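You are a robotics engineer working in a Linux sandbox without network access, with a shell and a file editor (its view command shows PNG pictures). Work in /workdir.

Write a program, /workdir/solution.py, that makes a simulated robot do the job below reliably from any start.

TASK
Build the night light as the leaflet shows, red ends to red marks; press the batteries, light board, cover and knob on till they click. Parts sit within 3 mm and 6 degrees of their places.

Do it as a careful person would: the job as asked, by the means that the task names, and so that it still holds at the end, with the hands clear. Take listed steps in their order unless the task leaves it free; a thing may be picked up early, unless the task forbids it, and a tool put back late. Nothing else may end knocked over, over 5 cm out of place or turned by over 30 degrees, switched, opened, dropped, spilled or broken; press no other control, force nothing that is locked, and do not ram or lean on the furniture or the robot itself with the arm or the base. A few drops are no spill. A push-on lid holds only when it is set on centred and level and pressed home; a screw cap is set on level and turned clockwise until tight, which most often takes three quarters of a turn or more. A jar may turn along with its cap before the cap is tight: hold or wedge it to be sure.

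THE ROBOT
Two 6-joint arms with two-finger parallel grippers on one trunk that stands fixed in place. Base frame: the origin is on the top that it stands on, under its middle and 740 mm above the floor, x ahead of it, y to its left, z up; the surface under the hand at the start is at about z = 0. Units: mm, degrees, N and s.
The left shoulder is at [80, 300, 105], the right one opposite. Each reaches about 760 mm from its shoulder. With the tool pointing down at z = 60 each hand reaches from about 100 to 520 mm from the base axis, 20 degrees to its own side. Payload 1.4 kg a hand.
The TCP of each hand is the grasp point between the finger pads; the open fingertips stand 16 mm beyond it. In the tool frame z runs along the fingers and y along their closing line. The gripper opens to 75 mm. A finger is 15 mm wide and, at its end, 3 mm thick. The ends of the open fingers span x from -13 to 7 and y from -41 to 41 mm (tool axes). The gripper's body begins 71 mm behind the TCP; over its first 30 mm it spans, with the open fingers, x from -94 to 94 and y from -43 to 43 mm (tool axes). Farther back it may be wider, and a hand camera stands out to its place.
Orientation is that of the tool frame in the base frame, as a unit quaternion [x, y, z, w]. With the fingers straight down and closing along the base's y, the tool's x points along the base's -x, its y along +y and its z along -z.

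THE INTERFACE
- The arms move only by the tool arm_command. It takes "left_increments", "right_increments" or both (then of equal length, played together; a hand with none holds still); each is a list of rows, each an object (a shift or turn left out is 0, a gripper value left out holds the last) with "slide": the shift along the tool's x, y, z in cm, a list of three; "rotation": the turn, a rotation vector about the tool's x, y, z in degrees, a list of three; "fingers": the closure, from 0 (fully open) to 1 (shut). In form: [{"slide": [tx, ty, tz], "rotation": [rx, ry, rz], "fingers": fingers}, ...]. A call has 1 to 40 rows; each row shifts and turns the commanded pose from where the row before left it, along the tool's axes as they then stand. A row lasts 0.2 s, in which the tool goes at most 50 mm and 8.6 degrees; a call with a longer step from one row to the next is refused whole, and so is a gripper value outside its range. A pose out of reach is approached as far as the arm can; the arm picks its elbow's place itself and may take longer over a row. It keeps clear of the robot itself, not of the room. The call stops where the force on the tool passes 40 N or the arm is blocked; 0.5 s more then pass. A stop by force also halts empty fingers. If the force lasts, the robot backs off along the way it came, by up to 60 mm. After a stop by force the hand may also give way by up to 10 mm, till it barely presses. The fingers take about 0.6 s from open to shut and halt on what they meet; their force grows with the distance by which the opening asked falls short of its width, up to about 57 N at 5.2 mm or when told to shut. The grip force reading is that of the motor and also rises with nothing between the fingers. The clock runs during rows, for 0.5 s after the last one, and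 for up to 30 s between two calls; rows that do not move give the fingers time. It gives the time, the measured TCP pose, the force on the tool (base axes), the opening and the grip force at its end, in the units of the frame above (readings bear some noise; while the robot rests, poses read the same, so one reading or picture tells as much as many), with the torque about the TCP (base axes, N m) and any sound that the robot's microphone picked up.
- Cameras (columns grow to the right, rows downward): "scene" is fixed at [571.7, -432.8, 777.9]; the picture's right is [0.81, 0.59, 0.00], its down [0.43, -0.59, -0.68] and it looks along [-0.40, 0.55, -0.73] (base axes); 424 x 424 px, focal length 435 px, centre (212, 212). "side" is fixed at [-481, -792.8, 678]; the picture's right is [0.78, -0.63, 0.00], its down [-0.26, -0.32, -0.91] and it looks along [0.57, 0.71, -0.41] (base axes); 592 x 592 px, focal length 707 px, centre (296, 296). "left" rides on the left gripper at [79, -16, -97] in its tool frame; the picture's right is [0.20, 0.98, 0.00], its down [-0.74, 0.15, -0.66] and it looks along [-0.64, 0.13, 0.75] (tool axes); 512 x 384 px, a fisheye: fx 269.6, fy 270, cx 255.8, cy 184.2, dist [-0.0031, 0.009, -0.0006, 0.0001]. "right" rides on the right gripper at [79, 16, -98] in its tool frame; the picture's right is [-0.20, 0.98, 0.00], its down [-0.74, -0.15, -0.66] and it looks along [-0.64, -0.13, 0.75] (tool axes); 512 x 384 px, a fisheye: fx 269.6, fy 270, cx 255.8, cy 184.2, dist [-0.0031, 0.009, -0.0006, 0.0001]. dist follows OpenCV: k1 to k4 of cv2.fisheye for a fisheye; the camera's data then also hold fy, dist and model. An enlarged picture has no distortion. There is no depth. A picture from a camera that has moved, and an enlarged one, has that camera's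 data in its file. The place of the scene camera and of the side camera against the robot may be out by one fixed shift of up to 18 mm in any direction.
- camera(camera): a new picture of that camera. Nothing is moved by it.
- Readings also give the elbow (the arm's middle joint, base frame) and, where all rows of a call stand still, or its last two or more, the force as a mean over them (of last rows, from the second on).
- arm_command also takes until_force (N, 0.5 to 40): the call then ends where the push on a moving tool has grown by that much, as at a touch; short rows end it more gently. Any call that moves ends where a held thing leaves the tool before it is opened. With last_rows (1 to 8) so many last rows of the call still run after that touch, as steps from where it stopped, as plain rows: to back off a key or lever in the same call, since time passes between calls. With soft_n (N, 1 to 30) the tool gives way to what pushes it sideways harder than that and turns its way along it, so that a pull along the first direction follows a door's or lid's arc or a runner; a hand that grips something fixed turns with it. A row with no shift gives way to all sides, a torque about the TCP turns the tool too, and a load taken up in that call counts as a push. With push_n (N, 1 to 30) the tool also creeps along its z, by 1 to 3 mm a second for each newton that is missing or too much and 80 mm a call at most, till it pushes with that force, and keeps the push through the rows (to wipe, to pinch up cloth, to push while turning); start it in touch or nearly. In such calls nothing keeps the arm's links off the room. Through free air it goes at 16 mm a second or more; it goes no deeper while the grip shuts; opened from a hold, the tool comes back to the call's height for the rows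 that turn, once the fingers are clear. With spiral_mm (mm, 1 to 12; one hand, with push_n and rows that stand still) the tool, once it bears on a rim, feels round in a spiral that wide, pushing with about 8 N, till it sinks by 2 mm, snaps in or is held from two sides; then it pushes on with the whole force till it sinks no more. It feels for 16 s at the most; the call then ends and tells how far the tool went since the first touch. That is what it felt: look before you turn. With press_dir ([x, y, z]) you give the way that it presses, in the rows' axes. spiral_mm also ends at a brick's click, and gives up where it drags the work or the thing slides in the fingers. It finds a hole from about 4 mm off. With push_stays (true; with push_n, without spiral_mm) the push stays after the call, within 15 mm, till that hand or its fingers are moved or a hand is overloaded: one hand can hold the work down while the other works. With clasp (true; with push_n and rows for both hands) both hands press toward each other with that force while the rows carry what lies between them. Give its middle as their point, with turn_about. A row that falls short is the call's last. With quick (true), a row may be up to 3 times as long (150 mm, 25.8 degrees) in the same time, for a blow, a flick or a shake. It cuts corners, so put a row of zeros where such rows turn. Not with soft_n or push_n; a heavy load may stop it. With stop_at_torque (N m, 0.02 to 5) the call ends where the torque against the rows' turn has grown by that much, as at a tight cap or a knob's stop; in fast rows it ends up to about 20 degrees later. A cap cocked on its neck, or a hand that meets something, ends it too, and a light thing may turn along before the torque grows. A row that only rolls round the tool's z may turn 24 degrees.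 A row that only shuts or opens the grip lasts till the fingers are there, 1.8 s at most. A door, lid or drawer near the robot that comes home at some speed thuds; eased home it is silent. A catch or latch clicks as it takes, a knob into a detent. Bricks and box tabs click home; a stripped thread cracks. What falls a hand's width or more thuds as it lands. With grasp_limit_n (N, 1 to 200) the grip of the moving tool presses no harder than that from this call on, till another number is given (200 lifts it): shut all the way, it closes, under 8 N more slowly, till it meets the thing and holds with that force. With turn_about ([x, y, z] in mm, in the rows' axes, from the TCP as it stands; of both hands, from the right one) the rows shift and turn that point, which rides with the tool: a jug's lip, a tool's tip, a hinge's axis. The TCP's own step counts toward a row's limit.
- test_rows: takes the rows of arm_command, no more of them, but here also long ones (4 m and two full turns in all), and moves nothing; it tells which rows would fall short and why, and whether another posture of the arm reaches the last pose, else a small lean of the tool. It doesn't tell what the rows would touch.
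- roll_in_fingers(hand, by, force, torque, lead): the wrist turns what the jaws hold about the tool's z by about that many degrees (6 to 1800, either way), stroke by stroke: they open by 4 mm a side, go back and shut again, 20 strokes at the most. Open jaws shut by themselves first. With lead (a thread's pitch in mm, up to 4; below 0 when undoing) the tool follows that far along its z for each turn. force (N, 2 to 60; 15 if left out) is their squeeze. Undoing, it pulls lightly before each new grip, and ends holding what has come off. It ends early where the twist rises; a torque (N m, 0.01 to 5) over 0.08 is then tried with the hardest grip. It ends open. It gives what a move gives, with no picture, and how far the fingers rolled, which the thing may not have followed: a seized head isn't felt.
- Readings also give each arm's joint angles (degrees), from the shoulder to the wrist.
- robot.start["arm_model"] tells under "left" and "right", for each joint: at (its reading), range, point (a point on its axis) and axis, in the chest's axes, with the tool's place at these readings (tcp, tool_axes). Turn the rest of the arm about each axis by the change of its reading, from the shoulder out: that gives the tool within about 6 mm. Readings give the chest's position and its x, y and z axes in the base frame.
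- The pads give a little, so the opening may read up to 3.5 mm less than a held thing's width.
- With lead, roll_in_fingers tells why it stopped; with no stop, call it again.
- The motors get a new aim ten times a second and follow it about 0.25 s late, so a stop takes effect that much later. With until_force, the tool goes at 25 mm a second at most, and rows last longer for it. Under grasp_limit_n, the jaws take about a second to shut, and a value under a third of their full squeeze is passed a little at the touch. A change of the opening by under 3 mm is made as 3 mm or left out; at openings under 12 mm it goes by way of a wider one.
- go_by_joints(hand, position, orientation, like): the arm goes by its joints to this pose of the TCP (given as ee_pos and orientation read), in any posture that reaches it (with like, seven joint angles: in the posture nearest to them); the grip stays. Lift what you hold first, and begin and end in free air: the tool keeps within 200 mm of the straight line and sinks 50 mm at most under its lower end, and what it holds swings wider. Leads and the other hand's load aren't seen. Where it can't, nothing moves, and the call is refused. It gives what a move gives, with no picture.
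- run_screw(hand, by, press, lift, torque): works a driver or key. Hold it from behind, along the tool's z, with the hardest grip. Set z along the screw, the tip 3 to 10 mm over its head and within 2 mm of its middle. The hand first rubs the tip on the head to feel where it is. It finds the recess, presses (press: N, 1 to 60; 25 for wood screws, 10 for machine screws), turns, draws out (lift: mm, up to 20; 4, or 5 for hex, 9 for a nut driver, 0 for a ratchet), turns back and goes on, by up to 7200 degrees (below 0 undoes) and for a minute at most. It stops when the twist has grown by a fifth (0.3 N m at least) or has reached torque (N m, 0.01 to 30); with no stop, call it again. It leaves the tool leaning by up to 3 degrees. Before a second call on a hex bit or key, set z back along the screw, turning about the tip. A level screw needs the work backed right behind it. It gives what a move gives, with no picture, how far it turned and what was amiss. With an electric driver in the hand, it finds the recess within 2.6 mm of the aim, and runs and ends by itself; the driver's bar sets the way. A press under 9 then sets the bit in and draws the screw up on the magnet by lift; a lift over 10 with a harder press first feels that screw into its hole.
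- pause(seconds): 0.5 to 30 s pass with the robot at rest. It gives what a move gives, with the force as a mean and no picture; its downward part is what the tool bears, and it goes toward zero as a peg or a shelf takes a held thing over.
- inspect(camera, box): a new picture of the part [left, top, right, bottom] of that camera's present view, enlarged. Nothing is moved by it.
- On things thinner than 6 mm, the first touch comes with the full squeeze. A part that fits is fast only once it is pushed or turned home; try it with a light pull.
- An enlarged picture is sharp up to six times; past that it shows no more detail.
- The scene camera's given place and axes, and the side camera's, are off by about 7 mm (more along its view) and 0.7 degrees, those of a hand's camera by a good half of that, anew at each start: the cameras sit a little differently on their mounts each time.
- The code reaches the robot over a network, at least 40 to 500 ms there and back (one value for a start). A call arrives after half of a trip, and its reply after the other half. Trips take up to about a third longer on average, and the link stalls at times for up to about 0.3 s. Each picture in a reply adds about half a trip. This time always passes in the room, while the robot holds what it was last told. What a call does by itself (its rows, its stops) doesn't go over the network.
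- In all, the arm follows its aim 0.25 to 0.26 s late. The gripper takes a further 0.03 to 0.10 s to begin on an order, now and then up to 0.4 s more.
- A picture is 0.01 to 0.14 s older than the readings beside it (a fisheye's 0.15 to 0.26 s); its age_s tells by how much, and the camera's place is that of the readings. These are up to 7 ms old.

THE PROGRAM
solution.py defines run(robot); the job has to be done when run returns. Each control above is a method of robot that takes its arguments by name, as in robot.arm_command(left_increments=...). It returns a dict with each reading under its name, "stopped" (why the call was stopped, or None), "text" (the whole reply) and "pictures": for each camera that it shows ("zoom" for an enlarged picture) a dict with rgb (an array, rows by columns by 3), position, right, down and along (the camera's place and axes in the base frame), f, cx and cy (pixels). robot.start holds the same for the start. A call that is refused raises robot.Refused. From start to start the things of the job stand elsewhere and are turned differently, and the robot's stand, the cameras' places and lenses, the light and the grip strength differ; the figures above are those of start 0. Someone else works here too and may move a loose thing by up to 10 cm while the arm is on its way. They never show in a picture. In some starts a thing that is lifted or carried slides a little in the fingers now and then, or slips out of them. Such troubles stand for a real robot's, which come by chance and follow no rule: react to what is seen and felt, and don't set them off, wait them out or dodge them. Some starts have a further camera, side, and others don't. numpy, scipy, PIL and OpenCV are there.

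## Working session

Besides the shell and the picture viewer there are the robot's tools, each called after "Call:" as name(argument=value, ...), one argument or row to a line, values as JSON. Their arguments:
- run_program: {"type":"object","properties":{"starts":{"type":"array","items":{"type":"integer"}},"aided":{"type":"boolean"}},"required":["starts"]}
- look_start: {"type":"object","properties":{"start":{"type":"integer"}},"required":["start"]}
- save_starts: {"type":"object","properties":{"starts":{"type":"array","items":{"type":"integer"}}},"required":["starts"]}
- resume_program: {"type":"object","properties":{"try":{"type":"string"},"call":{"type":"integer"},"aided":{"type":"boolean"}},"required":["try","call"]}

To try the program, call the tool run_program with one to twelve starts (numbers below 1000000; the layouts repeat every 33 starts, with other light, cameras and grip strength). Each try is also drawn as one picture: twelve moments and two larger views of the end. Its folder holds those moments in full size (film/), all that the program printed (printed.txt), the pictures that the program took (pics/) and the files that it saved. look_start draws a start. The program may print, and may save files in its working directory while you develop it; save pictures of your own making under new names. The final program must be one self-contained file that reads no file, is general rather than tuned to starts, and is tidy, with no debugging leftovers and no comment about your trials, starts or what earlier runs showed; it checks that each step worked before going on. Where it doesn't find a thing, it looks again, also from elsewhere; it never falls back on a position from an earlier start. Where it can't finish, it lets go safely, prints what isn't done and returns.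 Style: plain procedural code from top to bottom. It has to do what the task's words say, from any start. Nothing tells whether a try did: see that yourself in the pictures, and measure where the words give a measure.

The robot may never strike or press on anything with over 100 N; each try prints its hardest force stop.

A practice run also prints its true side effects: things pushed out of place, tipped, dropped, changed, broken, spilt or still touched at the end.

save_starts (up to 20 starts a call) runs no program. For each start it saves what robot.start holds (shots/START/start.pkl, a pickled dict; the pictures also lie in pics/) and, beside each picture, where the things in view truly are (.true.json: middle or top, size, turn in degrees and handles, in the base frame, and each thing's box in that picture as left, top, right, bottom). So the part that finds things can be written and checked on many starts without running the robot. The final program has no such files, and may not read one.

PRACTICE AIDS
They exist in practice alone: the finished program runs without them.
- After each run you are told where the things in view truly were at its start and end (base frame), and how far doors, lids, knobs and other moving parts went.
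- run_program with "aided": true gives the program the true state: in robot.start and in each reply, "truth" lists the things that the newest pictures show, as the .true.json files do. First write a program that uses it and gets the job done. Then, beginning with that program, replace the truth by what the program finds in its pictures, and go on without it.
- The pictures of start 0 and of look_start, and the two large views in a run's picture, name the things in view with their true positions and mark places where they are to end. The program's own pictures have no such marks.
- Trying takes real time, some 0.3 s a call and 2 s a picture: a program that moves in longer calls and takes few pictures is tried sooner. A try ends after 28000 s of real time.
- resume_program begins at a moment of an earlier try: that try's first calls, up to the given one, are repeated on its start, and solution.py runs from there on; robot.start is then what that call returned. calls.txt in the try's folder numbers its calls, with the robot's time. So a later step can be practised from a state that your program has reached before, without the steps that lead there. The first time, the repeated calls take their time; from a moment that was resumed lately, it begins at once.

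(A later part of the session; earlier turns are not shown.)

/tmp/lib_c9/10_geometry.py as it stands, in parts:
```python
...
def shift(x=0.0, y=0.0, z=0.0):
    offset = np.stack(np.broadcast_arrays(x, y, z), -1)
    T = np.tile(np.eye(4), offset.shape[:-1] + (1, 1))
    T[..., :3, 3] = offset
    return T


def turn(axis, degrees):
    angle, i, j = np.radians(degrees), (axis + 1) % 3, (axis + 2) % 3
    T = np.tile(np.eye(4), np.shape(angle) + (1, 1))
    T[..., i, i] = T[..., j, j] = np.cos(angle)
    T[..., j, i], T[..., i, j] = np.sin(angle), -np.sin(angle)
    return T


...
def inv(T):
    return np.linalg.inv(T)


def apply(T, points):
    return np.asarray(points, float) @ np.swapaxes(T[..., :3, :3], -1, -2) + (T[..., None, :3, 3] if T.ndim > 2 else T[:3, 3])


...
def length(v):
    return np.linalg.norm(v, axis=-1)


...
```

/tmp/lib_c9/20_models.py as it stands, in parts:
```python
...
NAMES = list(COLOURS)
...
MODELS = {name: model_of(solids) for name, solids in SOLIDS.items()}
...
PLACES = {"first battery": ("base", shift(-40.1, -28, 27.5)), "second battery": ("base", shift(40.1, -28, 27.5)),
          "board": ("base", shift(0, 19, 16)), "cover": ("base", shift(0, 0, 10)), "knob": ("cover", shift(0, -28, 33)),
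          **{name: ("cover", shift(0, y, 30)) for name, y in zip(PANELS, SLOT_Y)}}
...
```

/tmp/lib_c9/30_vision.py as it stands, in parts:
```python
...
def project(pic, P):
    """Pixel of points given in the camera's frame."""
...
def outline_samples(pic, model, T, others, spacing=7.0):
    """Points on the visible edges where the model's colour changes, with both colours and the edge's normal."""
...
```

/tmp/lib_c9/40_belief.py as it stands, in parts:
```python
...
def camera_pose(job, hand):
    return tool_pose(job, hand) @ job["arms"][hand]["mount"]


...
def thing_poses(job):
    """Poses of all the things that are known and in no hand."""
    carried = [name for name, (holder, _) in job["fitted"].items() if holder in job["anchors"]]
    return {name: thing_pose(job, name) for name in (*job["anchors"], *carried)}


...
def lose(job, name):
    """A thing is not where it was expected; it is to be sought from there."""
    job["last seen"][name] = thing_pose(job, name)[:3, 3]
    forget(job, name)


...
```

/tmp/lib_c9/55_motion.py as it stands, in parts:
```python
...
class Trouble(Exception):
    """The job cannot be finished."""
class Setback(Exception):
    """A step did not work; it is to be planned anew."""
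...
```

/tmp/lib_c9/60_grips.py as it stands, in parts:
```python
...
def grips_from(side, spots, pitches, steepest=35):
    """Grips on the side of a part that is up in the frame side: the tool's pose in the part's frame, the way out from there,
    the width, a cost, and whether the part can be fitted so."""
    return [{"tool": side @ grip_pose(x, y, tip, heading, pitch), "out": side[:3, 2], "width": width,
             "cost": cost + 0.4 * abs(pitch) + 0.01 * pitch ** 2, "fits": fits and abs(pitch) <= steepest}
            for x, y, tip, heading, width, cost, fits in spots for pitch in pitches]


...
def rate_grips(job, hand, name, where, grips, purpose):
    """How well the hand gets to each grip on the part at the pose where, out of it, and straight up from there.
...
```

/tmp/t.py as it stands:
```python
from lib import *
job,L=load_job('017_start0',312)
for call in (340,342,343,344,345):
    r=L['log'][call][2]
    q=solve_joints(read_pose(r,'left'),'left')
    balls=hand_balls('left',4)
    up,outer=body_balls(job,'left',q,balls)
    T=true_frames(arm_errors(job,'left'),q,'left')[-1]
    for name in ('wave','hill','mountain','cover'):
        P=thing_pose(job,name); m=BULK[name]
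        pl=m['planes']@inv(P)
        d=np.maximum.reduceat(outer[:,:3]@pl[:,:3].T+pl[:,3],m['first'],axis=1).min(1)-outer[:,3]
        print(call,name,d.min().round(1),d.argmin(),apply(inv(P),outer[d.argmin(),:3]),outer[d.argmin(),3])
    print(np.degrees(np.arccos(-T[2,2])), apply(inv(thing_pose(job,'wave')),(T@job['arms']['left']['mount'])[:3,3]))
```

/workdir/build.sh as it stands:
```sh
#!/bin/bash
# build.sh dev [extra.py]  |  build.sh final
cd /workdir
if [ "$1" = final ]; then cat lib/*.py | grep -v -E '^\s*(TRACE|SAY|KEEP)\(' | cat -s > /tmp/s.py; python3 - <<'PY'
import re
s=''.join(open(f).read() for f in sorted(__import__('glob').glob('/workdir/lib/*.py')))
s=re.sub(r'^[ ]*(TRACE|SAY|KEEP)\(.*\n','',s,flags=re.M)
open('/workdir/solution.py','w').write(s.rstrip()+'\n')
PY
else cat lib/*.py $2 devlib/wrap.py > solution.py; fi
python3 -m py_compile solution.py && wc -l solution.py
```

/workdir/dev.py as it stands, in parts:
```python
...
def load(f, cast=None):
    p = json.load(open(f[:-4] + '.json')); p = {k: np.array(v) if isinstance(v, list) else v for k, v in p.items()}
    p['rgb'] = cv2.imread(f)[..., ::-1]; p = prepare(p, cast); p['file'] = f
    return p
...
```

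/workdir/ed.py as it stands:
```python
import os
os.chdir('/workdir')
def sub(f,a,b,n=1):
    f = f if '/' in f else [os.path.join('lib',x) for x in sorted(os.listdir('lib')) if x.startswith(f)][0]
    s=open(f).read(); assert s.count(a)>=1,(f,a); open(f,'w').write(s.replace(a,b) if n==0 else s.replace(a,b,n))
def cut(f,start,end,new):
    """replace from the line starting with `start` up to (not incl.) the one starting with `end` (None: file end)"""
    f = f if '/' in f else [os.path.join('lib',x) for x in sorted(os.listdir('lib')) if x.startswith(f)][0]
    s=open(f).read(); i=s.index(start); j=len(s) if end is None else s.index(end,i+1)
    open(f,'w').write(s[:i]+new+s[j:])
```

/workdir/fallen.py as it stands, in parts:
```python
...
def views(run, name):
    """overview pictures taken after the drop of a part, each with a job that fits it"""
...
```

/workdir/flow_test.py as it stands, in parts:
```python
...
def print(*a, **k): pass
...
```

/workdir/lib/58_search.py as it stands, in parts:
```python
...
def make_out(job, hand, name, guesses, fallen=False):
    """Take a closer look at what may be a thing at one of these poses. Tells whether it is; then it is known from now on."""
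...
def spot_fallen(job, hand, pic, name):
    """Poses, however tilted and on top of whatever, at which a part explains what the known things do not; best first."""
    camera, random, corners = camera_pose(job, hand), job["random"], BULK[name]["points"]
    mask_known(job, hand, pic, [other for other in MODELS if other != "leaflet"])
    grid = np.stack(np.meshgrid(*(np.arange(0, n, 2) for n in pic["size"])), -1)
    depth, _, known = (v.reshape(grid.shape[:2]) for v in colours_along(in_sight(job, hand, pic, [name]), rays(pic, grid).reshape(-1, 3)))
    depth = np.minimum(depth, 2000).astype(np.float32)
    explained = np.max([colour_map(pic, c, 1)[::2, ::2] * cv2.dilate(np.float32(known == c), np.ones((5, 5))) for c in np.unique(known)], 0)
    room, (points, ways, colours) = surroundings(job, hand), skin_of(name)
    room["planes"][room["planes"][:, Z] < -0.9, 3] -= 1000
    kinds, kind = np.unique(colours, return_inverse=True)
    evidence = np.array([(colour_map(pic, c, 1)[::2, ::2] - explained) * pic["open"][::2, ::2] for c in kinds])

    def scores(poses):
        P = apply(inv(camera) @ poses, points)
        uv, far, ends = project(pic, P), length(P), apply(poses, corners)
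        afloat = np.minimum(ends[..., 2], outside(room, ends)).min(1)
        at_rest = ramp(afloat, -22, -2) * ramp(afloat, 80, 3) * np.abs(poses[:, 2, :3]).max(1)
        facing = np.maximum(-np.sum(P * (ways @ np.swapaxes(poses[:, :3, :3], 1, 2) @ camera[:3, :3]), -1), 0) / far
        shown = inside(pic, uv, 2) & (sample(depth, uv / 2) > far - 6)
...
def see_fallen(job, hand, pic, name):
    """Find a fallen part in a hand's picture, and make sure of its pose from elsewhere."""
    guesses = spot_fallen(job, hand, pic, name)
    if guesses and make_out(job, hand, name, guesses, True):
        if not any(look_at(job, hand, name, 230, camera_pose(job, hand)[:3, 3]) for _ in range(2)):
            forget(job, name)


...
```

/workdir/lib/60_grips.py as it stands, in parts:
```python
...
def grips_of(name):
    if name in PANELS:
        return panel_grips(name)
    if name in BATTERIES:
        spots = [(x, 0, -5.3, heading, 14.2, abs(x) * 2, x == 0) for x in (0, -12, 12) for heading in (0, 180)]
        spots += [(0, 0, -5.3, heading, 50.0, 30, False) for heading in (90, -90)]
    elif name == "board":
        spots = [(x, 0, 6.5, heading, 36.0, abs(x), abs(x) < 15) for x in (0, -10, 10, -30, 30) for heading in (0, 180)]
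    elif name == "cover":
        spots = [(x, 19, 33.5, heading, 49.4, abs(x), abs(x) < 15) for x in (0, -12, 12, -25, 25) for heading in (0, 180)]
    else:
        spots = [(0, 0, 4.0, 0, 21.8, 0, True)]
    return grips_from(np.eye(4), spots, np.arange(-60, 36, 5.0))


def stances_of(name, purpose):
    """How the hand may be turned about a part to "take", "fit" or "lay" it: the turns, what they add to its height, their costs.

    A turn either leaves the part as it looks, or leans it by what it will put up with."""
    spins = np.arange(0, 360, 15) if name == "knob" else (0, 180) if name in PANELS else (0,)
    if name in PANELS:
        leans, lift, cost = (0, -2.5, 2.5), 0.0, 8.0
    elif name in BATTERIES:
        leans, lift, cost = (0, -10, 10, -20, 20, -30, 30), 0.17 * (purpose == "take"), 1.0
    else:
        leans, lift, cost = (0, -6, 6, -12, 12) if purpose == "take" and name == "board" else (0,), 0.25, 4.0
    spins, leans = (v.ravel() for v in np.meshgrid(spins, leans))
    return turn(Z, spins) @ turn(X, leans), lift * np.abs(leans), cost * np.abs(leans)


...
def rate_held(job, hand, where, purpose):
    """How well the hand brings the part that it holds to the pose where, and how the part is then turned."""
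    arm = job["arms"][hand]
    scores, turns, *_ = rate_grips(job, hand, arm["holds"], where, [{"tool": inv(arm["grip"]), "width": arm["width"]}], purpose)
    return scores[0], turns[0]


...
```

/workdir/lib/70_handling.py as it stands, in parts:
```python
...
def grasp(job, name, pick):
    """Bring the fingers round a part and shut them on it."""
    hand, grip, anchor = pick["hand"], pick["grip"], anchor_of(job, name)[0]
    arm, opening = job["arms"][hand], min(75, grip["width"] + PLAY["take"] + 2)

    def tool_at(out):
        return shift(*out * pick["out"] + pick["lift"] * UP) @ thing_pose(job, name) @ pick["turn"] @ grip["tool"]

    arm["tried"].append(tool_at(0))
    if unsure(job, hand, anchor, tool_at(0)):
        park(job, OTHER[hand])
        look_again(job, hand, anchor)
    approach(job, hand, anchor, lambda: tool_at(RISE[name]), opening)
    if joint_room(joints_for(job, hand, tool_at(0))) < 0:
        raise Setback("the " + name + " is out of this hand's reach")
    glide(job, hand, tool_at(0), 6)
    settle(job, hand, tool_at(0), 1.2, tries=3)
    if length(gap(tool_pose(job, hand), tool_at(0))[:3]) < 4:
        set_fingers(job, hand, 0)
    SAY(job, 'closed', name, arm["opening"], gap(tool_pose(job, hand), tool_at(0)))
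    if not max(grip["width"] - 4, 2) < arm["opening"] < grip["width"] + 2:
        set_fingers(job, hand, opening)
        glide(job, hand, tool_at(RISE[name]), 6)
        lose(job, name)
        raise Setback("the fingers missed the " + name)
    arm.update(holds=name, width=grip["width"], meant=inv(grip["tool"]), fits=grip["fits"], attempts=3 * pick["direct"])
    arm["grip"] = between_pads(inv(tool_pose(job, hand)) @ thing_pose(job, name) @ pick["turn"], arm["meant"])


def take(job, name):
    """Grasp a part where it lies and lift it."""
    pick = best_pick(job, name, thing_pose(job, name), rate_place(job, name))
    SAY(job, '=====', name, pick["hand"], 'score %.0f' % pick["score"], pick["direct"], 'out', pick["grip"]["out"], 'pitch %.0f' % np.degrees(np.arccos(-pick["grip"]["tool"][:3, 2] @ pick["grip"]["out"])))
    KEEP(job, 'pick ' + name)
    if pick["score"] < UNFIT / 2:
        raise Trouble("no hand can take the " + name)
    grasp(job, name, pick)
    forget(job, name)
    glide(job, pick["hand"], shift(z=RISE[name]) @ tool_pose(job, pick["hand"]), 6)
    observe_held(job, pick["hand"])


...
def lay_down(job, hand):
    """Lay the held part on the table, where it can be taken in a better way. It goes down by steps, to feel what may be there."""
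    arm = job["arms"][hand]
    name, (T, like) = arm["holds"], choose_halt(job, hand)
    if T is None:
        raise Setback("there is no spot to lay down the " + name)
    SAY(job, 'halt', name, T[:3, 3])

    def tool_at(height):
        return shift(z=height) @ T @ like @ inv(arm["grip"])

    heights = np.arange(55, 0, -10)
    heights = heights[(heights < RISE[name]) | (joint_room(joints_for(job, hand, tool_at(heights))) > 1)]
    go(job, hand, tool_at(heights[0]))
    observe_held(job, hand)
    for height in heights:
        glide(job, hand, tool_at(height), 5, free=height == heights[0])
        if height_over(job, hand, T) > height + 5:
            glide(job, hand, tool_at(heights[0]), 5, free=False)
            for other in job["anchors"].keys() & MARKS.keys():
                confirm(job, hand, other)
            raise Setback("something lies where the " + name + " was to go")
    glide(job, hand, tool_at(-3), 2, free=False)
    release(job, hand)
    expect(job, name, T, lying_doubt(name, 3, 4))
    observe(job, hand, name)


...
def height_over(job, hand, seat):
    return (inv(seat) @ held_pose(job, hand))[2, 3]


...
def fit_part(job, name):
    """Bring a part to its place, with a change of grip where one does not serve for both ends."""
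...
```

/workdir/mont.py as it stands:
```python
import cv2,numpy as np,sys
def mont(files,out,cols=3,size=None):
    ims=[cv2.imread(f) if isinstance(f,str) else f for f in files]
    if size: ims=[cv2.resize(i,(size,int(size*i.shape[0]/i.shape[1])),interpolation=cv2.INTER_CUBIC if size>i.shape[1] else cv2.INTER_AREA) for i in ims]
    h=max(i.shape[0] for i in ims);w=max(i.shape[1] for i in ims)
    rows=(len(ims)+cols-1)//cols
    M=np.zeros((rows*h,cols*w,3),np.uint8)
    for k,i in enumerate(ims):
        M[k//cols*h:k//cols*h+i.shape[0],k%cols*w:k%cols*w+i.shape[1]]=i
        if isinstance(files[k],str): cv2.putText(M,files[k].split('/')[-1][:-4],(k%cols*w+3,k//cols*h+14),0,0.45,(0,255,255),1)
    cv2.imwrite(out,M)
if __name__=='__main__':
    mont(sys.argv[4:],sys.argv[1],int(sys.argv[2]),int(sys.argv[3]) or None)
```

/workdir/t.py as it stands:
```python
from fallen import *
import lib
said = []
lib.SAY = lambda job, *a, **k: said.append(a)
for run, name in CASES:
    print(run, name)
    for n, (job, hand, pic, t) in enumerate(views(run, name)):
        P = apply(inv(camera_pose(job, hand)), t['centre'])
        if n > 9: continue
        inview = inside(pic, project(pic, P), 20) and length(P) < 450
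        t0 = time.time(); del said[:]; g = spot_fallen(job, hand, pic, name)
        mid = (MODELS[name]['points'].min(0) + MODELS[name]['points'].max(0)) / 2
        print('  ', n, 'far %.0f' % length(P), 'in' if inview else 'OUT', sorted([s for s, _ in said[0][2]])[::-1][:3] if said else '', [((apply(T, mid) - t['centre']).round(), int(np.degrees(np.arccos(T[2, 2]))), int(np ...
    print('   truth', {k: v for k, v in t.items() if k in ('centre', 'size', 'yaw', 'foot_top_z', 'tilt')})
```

```bash
cd /workdir && rm -f v/*.png && cat > t2.py <<'EOF'
from fallen import *
import lib
lib.SAY = lambda *a, **k: None
rows = []
for run, name, ns in [('023_start17', 'board', (0, 2, 5, 9)), ('023_start22', 'second battery', (0,)), ('023_start27', 'knob', (0, 4, 1))]:
    for n, (job, hand, pic, t) in enumerate(views(run, name)):
        if n not in ns: continue
        g = spot_fallen(job, hand, pic, name); back = inv(camera_pose(job, hand))
        im = cv2.resize(np.ascontiguousarray(pic['rgb'][..., ::-1]), None, fx=2.5, fy=2.5, interpolation=cv2.INTER_CUBIC)
        for nm, T, c in [(name, g[0], (0, 255, 0))] + [(k, T, (255, 0, 255)) for k, T in thing_poses(job).items() if k in ('base', 'cover', 'first battery')]:
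            s = outline_samples(pic, MODELS[nm], back @ T, [], 3.0)
            for u, v in (project(pic, apply(back @ T, s['P'])) + .5) * 2.5: cv2.circle(im, (int(u), int(v)), 1, c, -1)
        uv = project(pic, apply(back, t['centre'])) * 2.5
        rows.append(cv2.getRectSubPix(im, (400, 400), tuple(map(float, uv))))
cv2.imwrite('v/a.png', np.vstack([np.hstack(rows[:4]), np.hstack(rows[4:])]))
EOF
python3 t2.py
```

```text
(no output)
```

View /workdir/v/a.png

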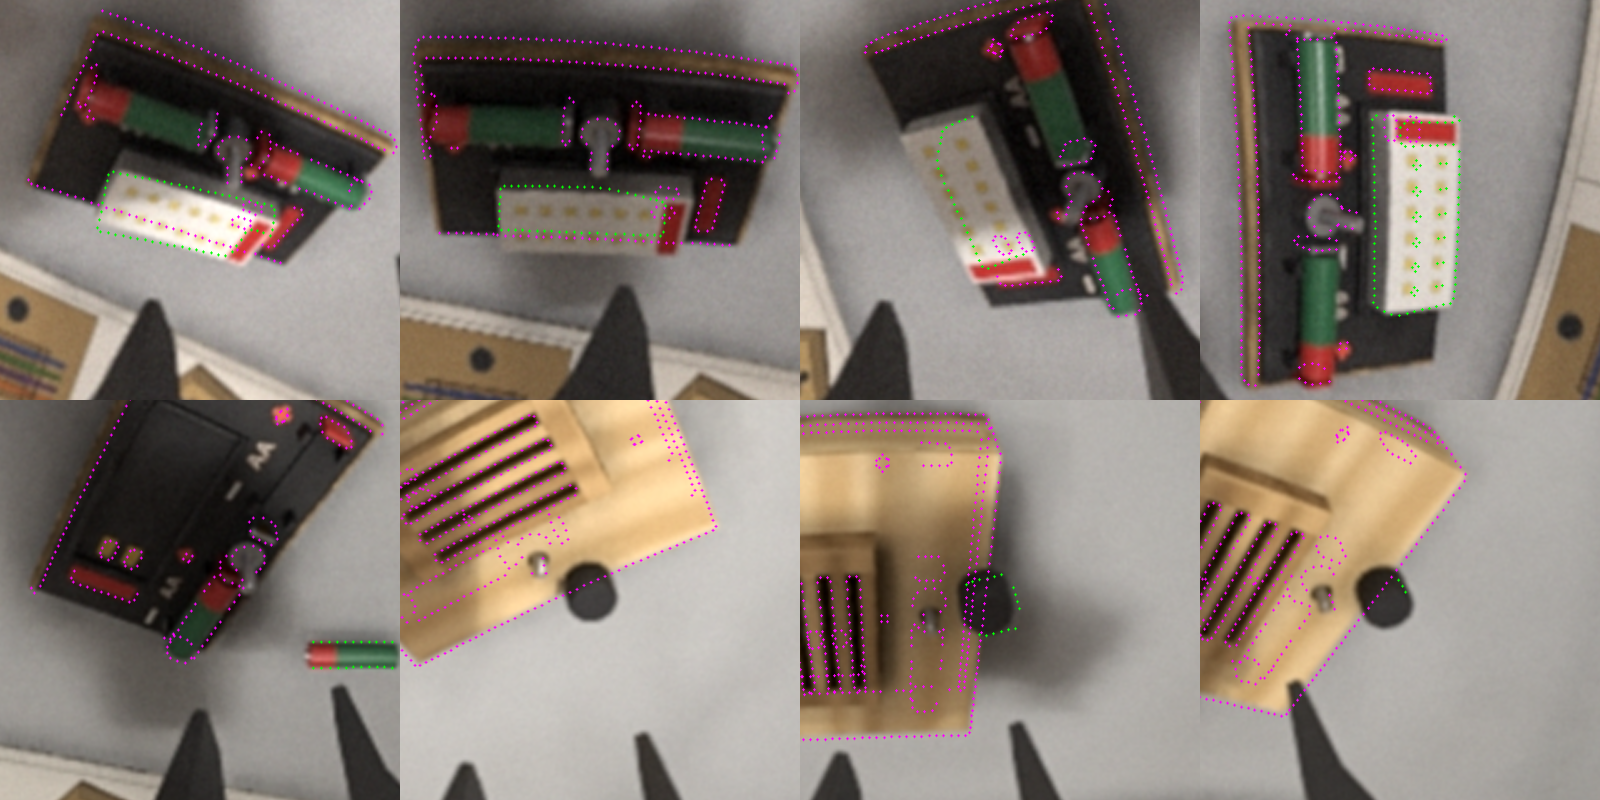

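```bash
cd /workdir && python3 - <<'EOF'
from ed import *
sub('58', '''    kinds, kind = np.unique(colours, return_inverse=True)
''', '''    kinds, kind = np.unique(np.where(colours == NAMES.index("white"), NAMES.index("metal"), colours), return_inverse=True)
''')
EOF
sed -i 's/for run, name in CASES:/for run, name in [CASES[0], CASES[2]]:/' t.py; time python3 t.py 2>&1 | sed 's/array//g; s/np.float64//g' | cut -c1-170
```

```text
023_start6 board
   0 far 306 in [0.193, 0.19, 0.19] [(([-36.,  13.,  34.]), 79, 107), (([-2.,  4.,  3.]), 5, -3)] 1.4s
   1 far 310 in [0.165, 0.158, 0.157] [(([ 2.,  1., -2.]), 0, 0), (([-2.,  8.,  8.]), 102, -180)] 1.3s
   2 far 282 in [0.134, 0.133, 0.132] [(([-0., -1.,  0.]), 4, 0), (([-0., -0.,  1.]), 6, -1)] 1.4s
   3 far 302 in [0.192, 0.192, 0.192] [(([ 2.,  3., -2.]), 2, 4), (([0., 5., 1.]), 4, 3)] 1.3s
   4 far 346 in [0.076, 0.075, 0.075] [(([-3., 11., 14.]), 93, -174), (([-2., 10., 13.]), 95, -172)] 1.3s
   5 far 310 in [0.194, 0.194, 0.193] [(([ 0., 13., 13.]), 94, 2), (([ 0., 13., 14.]), 94, -178)] 1.2s
   6 far 338 in [0.216, 0.216, 0.216] [(([ 0.,  7., -1.]), 2, 0), (([ 0.,  7., -2.]), 3, 0)] 1.3s
   7 far 257 in [0.381, 0.358, 0.357] [(([2., 7., 2.]), 5, 2), (([3., 6., 9.]), 16, 2)] 1.2s
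   8 far 288 in [0.315, 0.266, 0.266] [(([2., 7., 6.]), 8, -1), (([4., 7., 7.]), 7, -180)] 1.4s
   9 far 276 in [0.324, 0.324, 0.281] [(([3., 9., 4.]), 9, 2), (([4., 8., 8.]), 10, 0)] 1.4s
   truth {'centre': [293.0, 78.0, 28.0], 'size': [80.0, 36.0, 15.0], 'yaw': 179.0, 'tilt': 0, 'foot_top_z': [20.0, 35.0]}
023_start17 board
   0 far 321 in [0.093, 0.093, 0.092] [(([ 9., -4.,  6.]), 10, 6), (([ 7., -4.,  9.]), 13, 6)] 1.3s
   1 far 306 in [0.131, 0.131, 0.131] [(([ 1., -2., 17.]), 94, -168), (([ 1., -2., 17.]), 94, 12)] 1.3s
   2 far 288 in [0.12, 0.12, 0.12] [(([ 2., -2., 16.]), 88, -177), (([ 4., -1., 14.]), 89, -176)] 1.3s
   3 far 296 in [0.127, 0.122, 0.12] [(([ 5., -4., 13.]), 88, 1), (([14., -2.,  3.]), 10, 3)] 1.2s
   4 far 358 in [0.069, 0.066, 0.066] [(([-2., -1., 17.]), 88, -8), (([ 9., -3.,  3.]), 9, 3)] 1.5s
   5 far 289 in [0.15, 0.145, 0.145] [(([11., -2.,  5.]), 8, 4), (([ -1., -33.,  41.]), 98, -108)] 1.1s
   6 far 359 in [0.073, 0.072, 0.072] [(([ 4., -5.,  5.]), 7, -2), (([-3., -7., 16.]), 100, 1)] 1.3s
   7 far 352 in [0.087, 0.087, 0.087] [(([-3., -2., 17.]), 95, 6), (([-3., -2., 17.]), 96, 7)] 1.3s
   8 far 346 in [0.088, 0.088, 0.087] [(([-6., -6., 15.]), 87, 0), (([-7., -6., 16.]), 89, -3)] 1.5s
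   9 far 287 in [0.203, 0.202, 0.198] [(([ 8., -3.,  3.]), 3, 2), (([ 8., -3.,  2.]), 3, 3)] 1.3s
   truth {'centre': [367.0, -182.0, 25.0], 'size': [80.0, 36.0, 15.0], 'yaw': -77.0, 'tilt': 0, 'foot_top_z': [17.0, 32.0]}
real	0m27.926s
user	0m36.032s
sys	0m1.892s
```

```bash
cd /workdir && python3 - <<'EOF'
from ed import *
sub('58', '''    if guesses and make_out(job, hand, name, guesses, True):''', '''    if guesses and make_out(job, hand, name, [T @ turn(Z, way) for T in guesses for way in (0, 180)], True):''')
sub('70', '''        raise Trouble("no hand can take the " + name)''', '''        lose(job, name)
        raise Setback("no hand can take the " + name + " as it seems to lie")''')
EOF
head -30 devlib/exp7.py; for s in 6 17 22 27 12; do grep -E "DROPPED (board|knob)" runs/023_start$s/said.txt | sed "s/^/$s /"; done; head -5 runs/023_start6/calls.txt; python3 - <<'EOF'
import pickle
for s in (6,17,22,27,12):
    L=pickle.load(open(f'/workdir/runs/023_start{s}/log.pkl','rb')); print(s,[k for k in L['jobs'] if 'dropped' in k[1]])
EOF
```

```text
# ---------------------------------------------------------------- slot trials (practice only), resumed from a pick
def resumed(robot, run, call):
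    import pickle
    L = pickle.load(open('/workdir/runs/%s/log.pkl' % run, 'rb'))
    key = [k for k in L['jobs'] if k[0] == call][0]
    job = {'goals': dict(PLACES), **pickle.loads(L['jobs'][key]), 'robot': robot}
    return job, key[1].split(' ', 1)[1]
def run(robot):
    job, name = resumed(robot, *CASE)
    take(job, name)
    hand = next(h for h, a in job['arms'].items() if a['holds']); arm = job['arms'][hand]
    holder, place = PLACES[name]
    score, like = rate_held(job, hand, thing_pose(job, holder) @ place, 'fit')
    tool_at = lambda offset: thing_pose(job, holder) @ place @ offset @ like @ inv(arm['grip'])
    approach(job, hand, holder, lambda: tool_at(shift(z=20)))
    rnd = np.random.default_rng(1); start = thing_pose(job, holder); res = []
    for n in range(TRIALS):
        observe_held(job, hand); good = arm['grip']
        steps, forces = ways_in(name)[n % 2]
        if joint_room(joints_for(job, hand, tool_at(steps))).min() < 0: steps, forces = ways_in(name)[1 - n % 2]
        err = rnd.uniform(-1, 1, 6) * (3, 1.2, 2, 0, 1.5, 0)
        arm['grip'] = good @ nudge(err)
        glide(job, hand, tool_at(steps[0]), 5)
        arm['grip'] = good; observe(job, hand, holder); arm['grip'] = good @ nudge(err)
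        settle(job, hand, tool_at(steps[0]), 0.6, arm['grip'][:3, 3])
        SAY(job, 'try', name, n % 2, err)
        ok = slot_in(job, hand, thing_pose(job, holder) @ place, steps @ like, forces)
        arm['grip'] = good
6 [163 322s] DROPPED board [300.4  83.3  52.6] after 289 None
17 [195 404s] DROPPED board [ 374.2 -183.6   43.6] after 326 None
22 [151 290s] DROPPED board [457.9  43.2 125.6] after 163 None
22 [234 474s] DROPPED knob [ 85.2 -49.8 195.6] after 389 None
27 [157 323s] DROPPED board [186.8  57.4  73.3] after 396 None
27 [269 574s] DROPPED knob [288.6 -78.9  74. ] after 312 None
12 [152 277s] DROPPED board [ 265.4 -235.1   82.4] after 150 None
1 2.3 s arm_command
2 5.5 s arm_command
3 7.1 s arm_command
4 7.3 s inspect
5 9.1 s arm_command
6 [(74, 'dropped first battery'), (129, 'dropped second battery'), (163, 'dropped board')]
17 [(75, 'dropped first battery'), (152, 'dropped second battery'), (195, 'dropped board')]
22 [(63, 'dropped first battery'), (112, 'dropped second battery'), (151, 'dropped board'), (190, 'dropped cover'), (234, 'dropped knob')]
27 [(65, 'dropped first battery'), (109, 'dropped second battery'), (157, 'dropped board'), (198, 'dropped cover'), (269, 'dropped knob')]
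12 [(70, 'dropped first battery'), (114, 'dropped second battery'), (152, 'dropped board')]
```

```bash
cd /workdir && cat > devlib/exp11.py <<'EOF'


# ---------------------------------------------------------------- go on from a kept moment (practice only)
def resumed(robot):
    import pickle, glob
    here = np.array(robot.start['left_ee_pos'] + robot.start['right_ee_pos'])
    best = None
    for f in glob.glob('/workdir/runs/%s/log.pkl' % RUNS):
        L = pickle.load(open(f, 'rb'))
        for key in L['jobs']:
            r = [e[2] for e in L['log'][:key[0] + 1] if 'left_ee_pos' in e[2]][-1]
            d = length(np.array(r['left_ee_pos'] + r['right_ee_pos']) - here) + abs(r['time_s'] - robot.start['time_s']) / 20
            if best is None or d < best[0]: best = d, f, key, L['jobs'][key]
    print('resumed', best[1].split('/')[-2], best[2], '%.1f' % best[0])
    job = {'goals': dict(PLACES), **pickle.loads(best[3]), 'robot': robot}
    for arm in job['arms'].values(): arm.setdefault('tried', [])
    return job, best[2][1].split(' ', 1)[-1]
def run(robot):
    job, name = resumed(robot)
    try:
        fit_part(job, name); print('fitted', name)
    except Trouble as trouble:
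        print('Stopped:', trouble)
RUNS = '023_*'
EOF
./build.sh dev devlib/exp11.py
```

```text
2251 solution.py
```

Call:
resume_program(
  try="023_start6",
  call=163,
  aided=true,
)

```text
start 6: the program ran to its end; ended at 392 s after 32 calls; force stops 0; side effects: none; picture: runs/025_start6/film.png
truly, at the start (base frame, mm): lamp base middle [299.0, 93.0, 27.0], turned 176.0 degrees; wave panel middle [257.0, -182.0, 31.0], turned -91.0 degrees; hill panel middle [303.0, -183.0, 43.0], turned -91.0 degrees; mountain panel middle [349.0, -184.0, 56.0], turned -91.0 degrees; sun panel middle [393.0, -185.0, 70.0], turned -91.0 degrees; battery middle [543.0, 371.0, 7.0], turned 109.0 degrees; battery middle [172.0, 102.0, 7.0], turned 138.0 degrees; light board middle [113.0, 22.0, 8.0], turned 46.0 degrees; slotted cover middle [301.0, 255.0, 22.0], turned 170.0 degrees; dimmer knob middle [424.0, 328.0, 9.0], turned 139.0 degrees; panel rack middle [326.0, -184.0, 10.0], turned -91.0 degrees; battery rest middle [260.0, 430.0, 7.0], turned 0.0 degrees; leaflet middle [612.0, 103.0, 133.0], turned -88.0 degrees
truly, at the end (base frame, mm): lamp base middle [300.0, 94.0, 27.0], turned 177.0 degrees; wave panel middle [257.0, -182.0, 31.0], turned -91.0 degrees; hill panel middle [303.0, -183.0, 43.0], turned -91.0 degrees; mountain panel middle [349.0, -184.0, 56.0], turned -91.0 degrees; sun panel middle [393.0, -185.0, 70.0], turned -91.0 degrees; battery middle [341.0, 120.0, 28.0], turned 178.0 degrees; battery middle [261.0, 124.0, 28.0], turned 177.0 degrees; light board middle [299.0, 75.0, 24.0], turned 176.0 degrees; slotted cover middle [301.0, 255.0, 22.0], turned 170.0 degrees; dimmer knob middle [424.0, 328.0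, 9.0], turned 139.0 degrees; panel rack middle [326.0, -184.0, 10.0], turned -91.0 degrees; leaflet middle [612.0, 103.0, 133.0], turned -88.0 degrees; battery rest middle [260.0, 430.0, 7.0], turned 0.0 degrees
resumed 023_start6 (163, 'dropped board') 0.4
fitted board
calls 32 cpu 5
```

Call:
resume_program(
  try="023_start17",
  call=195,
  aided=true,
)

```text
start 17: the program ran to its end; ended at 476 s after 37 calls; force stops 0; side effects: none; picture: runs/026_start17/film.png
truly, at the start (base frame, mm): lamp base middle [348.0, -186.0, 27.0], turned -77.0 degrees; wave panel middle [188.0, -426.0, 31.0], turned -81.0 degrees; hill panel middle [233.0, -419.0, 43.0], turned -81.0 degrees; mountain panel middle [279.0, -412.0, 56.0], turned -81.0 degrees; sun panel middle [323.0, -405.0, 70.0], turned -81.0 degrees; battery middle [455.0, 208.0, 7.0], turned -147.0 degrees; battery middle [222.0, 337.0, 7.0], turned -121.0 degrees; light board middle [308.0, 33.0, 8.0], turned -1.0 degrees; slotted cover middle [160.0, -14.0, 22.0], turned 152.0 degrees; dimmer knob middle [367.0, 241.0, 9.0], turned 145.0 degrees; battery rest middle [260.0, 230.0, 7.0], turned 0.0 degrees; panel rack middle [256.0, -415.0, 10.0], turned -81.0 degrees; leaflet middle [578.0, -92.0, 133.0], turned -93.0 degrees
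truly, at the end (base frame, mm): lamp base middle [348.0, -187.0, 27.0], turned -77.0 degrees; wave panel middle [188.0, -426.0, 31.0], turned -81.0 degrees; hill panel middle [233.0, -419.0, 43.0], turned -81.0 degrees; mountain panel middle [279.0, -412.0, 56.0], turned -81.0 degrees; sun panel middle [323.0, -405.0, 70.0], turned -81.0 degrees; battery middle [330.0, -232.0, 27.0], turned -77.0 degrees; battery middle [312.0, -154.0, 28.0], turned -77.0 degrees; light board middle [367.0, -182.0, 24.0], turned -77.0 degrees; slotted cover middle [160.0, -14.0, 22.0], turned 152.0 degrees; dimmer knob middle [367.0, 241.0, 9.0], turned 145.0 degrees; leaflet middle [578.0, -92.0, 133.0], turned -93.0 degrees; panel rack middle [256.0, -415.0, 10.0], turned -81.0 degrees; battery rest middle [260.0, 230.0, 7.0], turned 0.0 degrees
resumed 023_start17 (195, 'dropped board') 0.2
fitted board
calls 37 cpu 8
```

Call:
resume_program(
  try="023_start22",
  call=234,
  aided=true,
)

```text
start 22: the program ran to its end; ended at 518 s after 23 calls; force stops 0; side effects: nl knob is still touched; picture: runs/027_start22/film.png
truly, at the start (base frame, mm): lamp base middle [312.0, -202.0, 27.0], turned 169.0 degrees; wave panel middle [130.0, -420.0, 31.0], turned -88.0 degrees; hill panel middle [176.0, -418.0, 43.0], turned -88.0 degrees; mountain panel middle [222.0, -417.0, 56.0], turned -88.0 degrees; sun panel middle [267.0, -416.0, 70.0], turned -88.0 degrees; battery middle [350.0, 60.0, 7.0], turned 152.0 degrees; battery middle [432.0, 32.0, 7.0], turned -14.0 degrees; light board middle [459.0, 156.0, 8.0], turned -159.0 degrees; slotted cover middle [206.0, 19.0, 22.0], turned -39.0 degrees; dimmer knob middle [30.0, 174.0, 9.0],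 turned -46.0 degrees; panel rack middle [199.0, -418.0, 10.0], turned -88.0 degrees; battery rest middle [260.0, 230.0, 7.0], turned 0.0 degrees
truly, at the end (base frame, mm): lamp base middle [313.0, -202.0, 27.0], turned 169.0 degrees; wave panel middle [130.0, -420.0, 31.0], turned -88.0 degrees; hill panel middle [176.0, -418.0, 43.0], turned -88.0 degrees; mountain panel middle [222.0, -417.0, 56.0], turned -88.0 degrees; sun panel middle [267.0, -416.0, 70.0], turned -88.0 degrees; battery middle [357.0, -182.0, 27.0], turned 170.0 degrees; battery middle [279.0, -167.0, 28.0], turned 169.0 degrees; light board middle [309.0, -221.0, 24.0], turned 169.0 degrees; slotted cover middle [313.0, -202.0, 32.0], turned 169.0 degrees; dimmer knob middle [160.0, -88.0, 36.0], turned 126.0 degrees; battery rest middle [260.0, 230.0, 7.0], turned 0.0 degrees; panel rack middle [199.0, -418.0, 10.0], turned -88.0 degrees
resumed 023_start22 (234, 'dropped knob') 0.3
Trying again: no hand can take the knob as it seems to lie
Trying again: there is no spot to lay down the knob
Trying again: there is no spot to lay down the knob
Trying again: there is no spot to lay down the knob
Trying again: there is no spot to lay down the knob
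Trying again: there is no spot to lay down the knob
Trying again: there is no spot to lay down the knob
Trying again: there is no spot to lay down the knob
Trying again: there is no spot to lay down the knob
Trying again: there is no spot to lay down the knob
Trying again: there is no spot to lay down the knob
Trying again: there is no spot to lay down the knob
Trying again: there is no spot to lay down the knob
Trying again: there is no spot to lay down the knob
Trying again: there is no spot to lay down the knob
Trying again: there is no spot to lay down the knob
Trying again: there is no spot to lay down the knob
Trying again: there is no spot to lay down the knob
Trying again: there is no spot to lay down the knob
Trying again: there is no spot to lay down the knob
Trying again: there is no spot to lay down the knob
Trying again: there is no spot to lay down the knob
Trying again: there is no spot to lay down the knob
Stopped: the knob could not be fitted
calls 23 cpu 50
```

Call:
resume_program(
  try="023_start27",
  call=269,
  aided=true,
)

```text
start 27: the program ran to its end; ended at 654 s after 49 calls; force stops 0; side effects: none; picture: runs/028_start27/film.png
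truly, at the start (base frame, mm): lamp base middle [275.0, -106.0, 27.0], turned 168.0 degrees; wave panel middle [289.0, -302.0, 31.0], turned -98.0 degrees; hill panel middle [334.0, -309.0, 43.0], turned -98.0 degrees; mountain panel middle [380.0, -315.0, 56.0], turned -98.0 degrees; sun panel middle [424.0, -322.0, 70.0], turned -98.0 degrees; battery middle [137.0, 181.0, 7.0], turned -89.0 degrees; battery middle [394.0, 326.0, 7.0], turned 179.0 degrees; light board middle [427.0, -133.0, 8.0], turned -7.0 degrees; slotted cover middle [326.0, 130.0, 22.0], turned 23.0 degrees; dimmer knob middle [79.0, 44.0, 9.0], turned 79.0 degrees; panel rack middle [357.0, -312.0, 10.0], turned -98.0 degrees; battery rest middle [260.0, 330.0, 7.0], turned 0.0 degrees; leaflet middle [609.0, -14.0, 133.0], turned -96.0 degrees
truly, at the end (base frame, mm): lamp base middle [275.0, -106.0, 27.0], turned 169.0 degrees; wave panel middle [289.0, -302.0, 31.0], turned -98.0 degrees; hill panel middle [334.0, -309.0, 43.0], turned -98.0 degrees; mountain panel middle [380.0, -315.0, 56.0], turned -98.0 degrees; sun panel middle [424.0, -322.0, 70.0], turned -98.0 degrees; battery middle [241.0, -71.0, 28.0], turned 169.0 degrees; battery middle [320.0, -86.0, 27.0], turned 170.0 degrees; light board middle [272.0, -124.0, 24.0], turned 169.0 degrees; slotted cover middle [275.0, -106.0, 32.0], turned 169.0 degrees; dimmer knob middle [280.0, -78.0, 51.0], turned 119.0 degrees; panel rack middle [357.0, -312.0, 10.0], turned -98.0 degrees; leaflet middle [609.0, -14.0, 133.0], turned -96.0 degrees; battery rest middle [260.0, 330.0, 7.0], turned 0.0 degrees
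resumed 023_start27 (269, 'dropped knob') 0.3
fitted knob
calls 49 cpu 10
```

```bash
cd /workdir && head -24 runs/027_start22/said.txt | cut -c1-220; rm -f v/*.png; python3 mont.py v/a.png 4 380 runs/027_start22/t00[1-8].jpg
```

```text
[3 485s]   mark knob [163.8 -89. ] 0.69
[4 485s]   #1 found 0.69 False knob share 0.28 n 23 odd -1 moved [ 0.5 -3.7  7.9  1.  -0.5 -0.1]
[4 485s]   mark knob [42.4 19. ] 0.39
[5 485s]   #2 found 0.33 False knob share 0.30 n 18 odd -1 moved [-3.8  3.1 -5.3 -1.1  0.5 -0. ]
[5 485s]   fallen knob [(0.111, array([157., -94.,   9.])), (0.111, array([157., -95.,  11.])), (0.11, array([157., -95.,   9.])), (0.109, array([157., -95.,   9.])), (0.109, array([171., -85.,  11.])), (0.111, array([17
[6 485s]   #3 found 0.65 True knob share 0.97 n 78 odd 1 moved [ 2.3 -1.9  0.2 -0.5 -7.5  0.4]
[8 490s]   #4 observe knob share 0.91 n 85 odd 1 moved [-4.1  0.6  0.7  0.6 -1.2 -0.1]
[8 490s] ===== knob right score -1927 True out [0. 0. 1.] pitch 0
[8 490s] SETBACK no hand can take the knob as it seems to lie
[10 496s]   mark knob [166.2 -89.1] 0.70
[11 496s]   #5 found 0.73 False knob share 0.24 n 20 odd -1 moved [-0.4 -5.5  6.   0.2  0.  -0.2]
[11 496s]   mark knob [50.7  1.1] 0.27
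[12 496s]   #6 found 0.24 False knob share 0.21 n 13 odd -1 moved [-2.6  5.8 -0.5 -0.1  0.1 -0.2]
[12 496s]   fallen knob [(0.089, array([167., -88.,   1.])), (0.09, array([166., -88.,   1.])), (0.09, array([166., -88.,   1.])), (0.089, array([166., -88.,   1.])), (0.087, array([166., -88.,  -2.])), (0.101, array([15
[13 496s]   #7 found 0.67 True knob share 0.72 n 62 odd 2 moved [-1.2  1.7  0.3  7.  16.8 -0.2]
[15 501s]   #8 observe knob share 0.78 n 60 odd 1 moved [ 1.7  3.8 -2.5 -0.6 -0.1  0.1]
[15 501s] ===== knob left score -99 False out [0. 0. 1.] pitch 60
[18 512s]   #9 observe knob share 0.85 n 106 odd 1 moved [-0.9  3.4 -0.7  0.4 -0.3  0.1]
[21 516s] closed knob 20.7 [-0.6 -0.3 -0.1  0.1 -0.3  0. ]
[23 518s]   #10 held knob share 0.86 n 74 odd -1 moved [-1.5 -0.3  0.4  0.3 -2.2  0.1]
[23 518s] SETBACK there is no spot to lay down the knob
[23 518s] SETBACK there is no spot to lay down the knob
[23 518s] SETBACK there is no spot to lay down the knob
[23 518s] SETBACK there is no spot to lay down the knob
```

View /workdir/v/a.png

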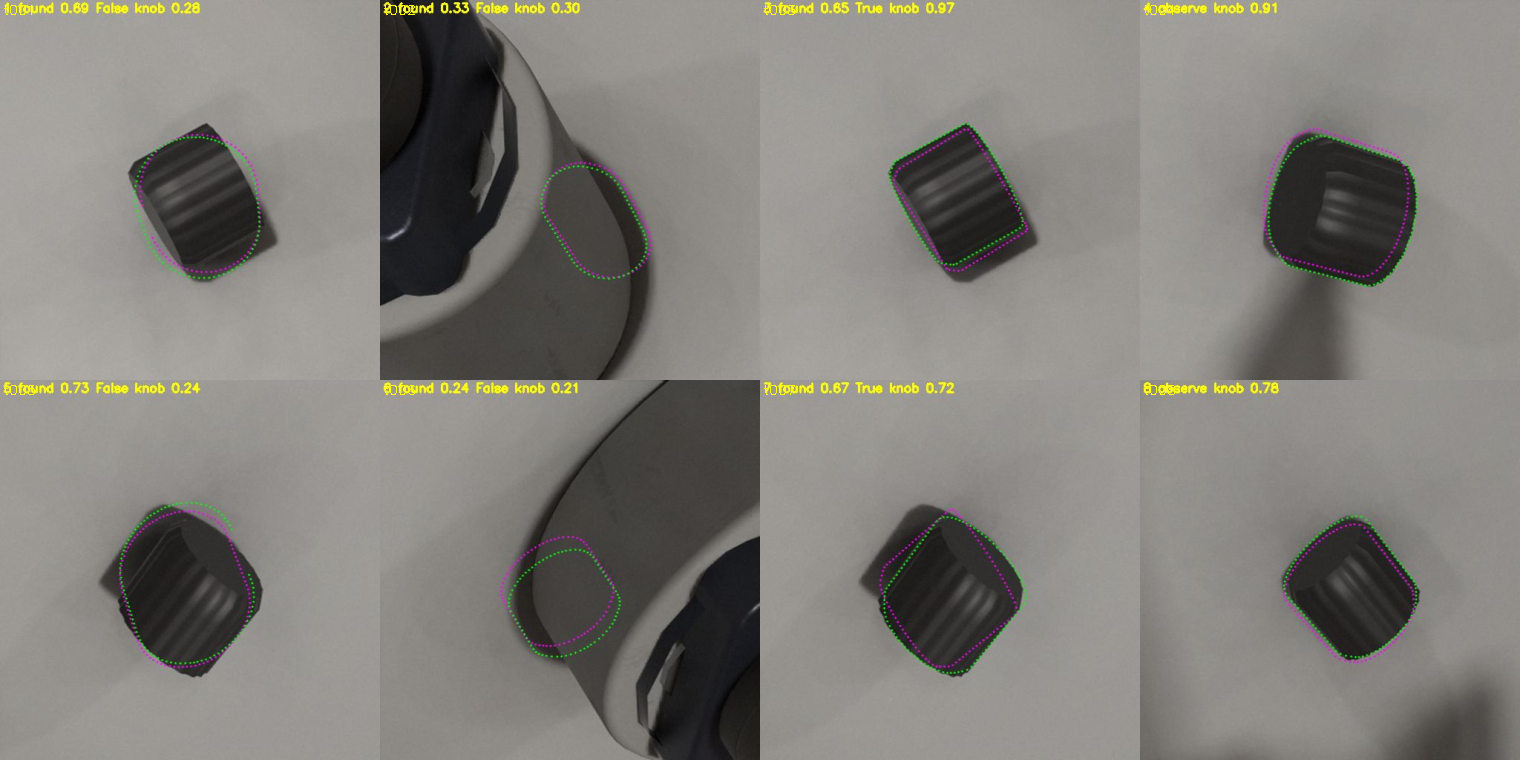

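```bash
cd /workdir && python3 - <<'EOF'
from ed import *
sub('60', '''    return grips_from(np.eye(4), spots, np.arange(-60, 36, 5.0))''', '''    return grips_from(np.eye(4), spots, np.arange(-90 if name == "knob" else -60, 36, 5.0))''')
sub('60', '''        leans, lift, cost = (0, -10, 10, -20, 20, -30, 30), 0.17 * (purpose == "take"), 1.0
    else:''', '''        leans, lift, cost = (0, -10, 10, -20, 20, -30, 30), 0.17 * (purpose == "take"), 1.0
    elif name == "knob":
        leans, lift, cost = (0, 20, 32, 44) if purpose == "lay" else (0,), 0.17, 0.5
    else:''')
sub('60', '''    return turn(Z, spins) @ turn(X, leans), lift''', '''    return turn(Z, spins) @ turn(Y if name == "knob" else X, leans), lift''')
sub('60', '''    scores, turns, *_ = rate_grips(job, hand, arm["holds"], where, [{"tool": inv(arm["grip"]), "width": arm["width"]}], purpose)
    return scores[0], turns[0]''', '''    scores, turns, lifts, _ = rate_grips(job, hand, arm["holds"], where, [{"tool": inv(arm["grip"]), "width": arm["width"]}], purpose)
    return scores[0], shift(z=lifts[0]) @ turns[0]''')
sub('58', '''    guesses = spot_fallen(job, hand, pic, name)
    if guesses and make_out(job, hand, name, [T @ turn(Z, way) for T in guesses for way in (0, 180)], True):''', '''    ends = np.eye(4), shift(z=17) @ turn(X, 180) if name == "knob" else turn(Z, 180)
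    guesses = [T @ end for T in spot_fallen(job, hand, pic, name) for end in ends]
    if guesses and make_out(job, hand, name, guesses, True):''')
EOF
./build.sh dev devlib/exp11.py
```

```text
2254 solution.py
```

Call:
resume_program(
  try="023_start22",
  call=234,
  aided=true,
)

```text
start 22: the program ran to its end; ended at 910 s after 239 calls; force stops 0; side effects: nl knob is still touched; picture: runs/029_start22/film.png
truly, at the start (base frame, mm): lamp base middle [312.0, -202.0, 27.0], turned 169.0 degrees; wave panel middle [130.0, -420.0, 31.0], turned -88.0 degrees; hill panel middle [176.0, -418.0, 43.0], turned -88.0 degrees; mountain panel middle [222.0, -417.0, 56.0], turned -88.0 degrees; sun panel middle [267.0, -416.0, 70.0], turned -88.0 degrees; battery middle [350.0, 60.0, 7.0], turned 152.0 degrees; battery middle [432.0, 32.0, 7.0], turned -14.0 degrees; light board middle [459.0, 156.0, 8.0], turned -159.0 degrees; slotted cover middle [206.0, 19.0, 22.0], turned -39.0 degrees; dimmer knob middle [30.0, 174.0, 9.0], turned -46.0 degrees; panel rack middle [199.0, -418.0, 10.0], turned -88.0 degrees; battery rest middle [260.0, 230.0, 7.0], turned 0.0 degrees
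truly, at the end (base frame, mm): lamp base middle [313.0, -202.0, 27.0], turned 169.0 degrees; wave panel middle [130.0, -420.0, 31.0], turned -88.0 degrees; hill panel middle [176.0, -418.0, 43.0], turned -88.0 degrees; mountain panel middle [222.0, -417.0, 56.0], turned -88.0 degrees; sun panel middle [267.0, -416.0, 70.0], turned -88.0 degrees; light board middle [309.0, -221.0, 24.0], turned 169.0 degrees; slotted cover middle [313.0, -202.0, 32.0], turned 169.0 degrees; dimmer knob middle [276.0, -325.0, 116.0], turned -68.0 degrees; panel rack middle [199.0, -418.0, 10.0], turned -88.0 degrees; leaflet middle [612.0, -226.0, 133.0], turned -92.0 degrees
resumed 023_start22 (234, 'dropped knob') 0.3
Trying again: something lies where the knob was to go
Trying again: something lies where the knob was to go
Trying again: something lies where the knob was to go
Trying again: something lies where the knob was to go
Trying again: something lies where the knob was to go
Trying again: something lies where the knob was to go
Trying again: something lies where the knob was to go
Trying again: something lies where the knob was to go
Trying again: something lies where the knob was to go
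Trying again: something lies where the knob was to go
Trying again: something lies where the knob was to go
Trying again: something lies where the knob was to go
Trying again: something lies where the knob was to go
Trying again: something lies where the knob was to go
Trying again: something lies where the knob was to go
Trying again: something lies where the knob was to go
Trying again: something lies where the knob was to go
Trying again: something lies where the knob was to go
Trying again: something lies where the knob was to go
Trying again: something lies where the knob was to go
Trying again: something lies where the knob was to go
Trying again: something lies where the knob was to go
Trying again: something lies where the knob was to go
Stopped: the knob could not be fitted
calls 239 cpu 67
```

```bash
cd /workdir && python3 - <<'EOF'
from ed import *
sub('70', '''        if height_over(job, hand, T) > height + 5:''', '''        if height_over(job, hand, T) > height + like[2, 3] + 5:''')
EOF
./build.sh dev devlib/exp11.py; head -22 runs/029_start22/said.txt | cut -c1-150
```

```text
2254 solution.py
[3 485s]   mark knob [163.8 -89. ] 0.68
[4 485s]   #1 found 0.67 False knob share 0.26 n 21 odd -1 moved [-0.2 -3.9  7.1  0.7 -0.1  0.2]
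[4 485s]   mark knob [42.4 19. ] 0.39
[5 485s]   #2 found 0.33 False knob share 0.28 n 17 odd -1 moved [-1.6  0.9 -2.6 -0.5  0.1 -0. ]
[5 485s]   fallen knob [(0.109, array([157., -95.,   9.])), (0.109, array([156., -94.,   9.])), (0.108, array([156., -94.,  10.])), (0.109, array([157
[6 485s]   #3 found 0.64 True knob share 0.97 n 78 odd 1 moved [ 2.4  2.1  0.4  5.5 -4.1  0.4]
[8 491s]   #4 observe knob share 0.64 n 56 odd 3 moved [-2.  -6.3  5.1  3.8 -1.8 -0.2]
[8 491s] ===== knob left score -76 False out [0. 0. 1.] pitch 70
[11 503s]   #5 observe knob share 0.72 n 81 odd 9 moved [-2.4  5.2 -1.7  2.7  3.7 -0.5]
[13 505s]   #6 observe knob share 0.80 n 98 odd 3 moved [-1.3  2.6 -0.2 -0.4  1.4 -0.5]
[17 510s] closed knob 20.7 [ 0.3 -0.1  0.9  0.1  0.2  0.1]
[19 512s]   #7 held knob share 1.00 n 93 odd -1 moved [-1.2 -0.3 -1.2 -0.1  4.4  0.6]
[19 512s] halt knob [195.7 -18.8   0. ]
[21 520s]   #8 held knob share 0.72 n 66 odd -1 moved [ 1.6  0.1  0.7 -0.3  1.4 -1.2]
[25 525s]   #9 UNSEEN rest share 0.00 n 0 odd -1 moved [ 0.  0.  0. -0.  0. -0.]
[27 531s]   #10 observe rest share 1.00 n 132 odd 4 moved [ 4.1 -2.8  2.3 -0.3  0.1  0.2]
[28 531s]   #11 observe rack share 0.66 n 69 odd 3 moved [ 0.4 -1.3 -2.1  0.4  0.7 -0.3]
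[29 531s]   #12 observe cover share 1.00 n 158 odd 1 moved [-1.2 -1.1  0.8  0.2 -0.2  0. ]
[29 531s] SETBACK something lies where the knob was to go
[29 531s] halt knob [232.3 122.7   0. ]
[31 539s]   #13 held knob share 0.92 n 84 odd -1 moved [-1.5 -0.3 -0.7 -0.1 -1.4  0.5]
[35 543s]   #14 observe rest share 0.86 n 79 odd 3 moved [-1.6 -0.3  2.4 -0.1  0.3 -0. ]
```

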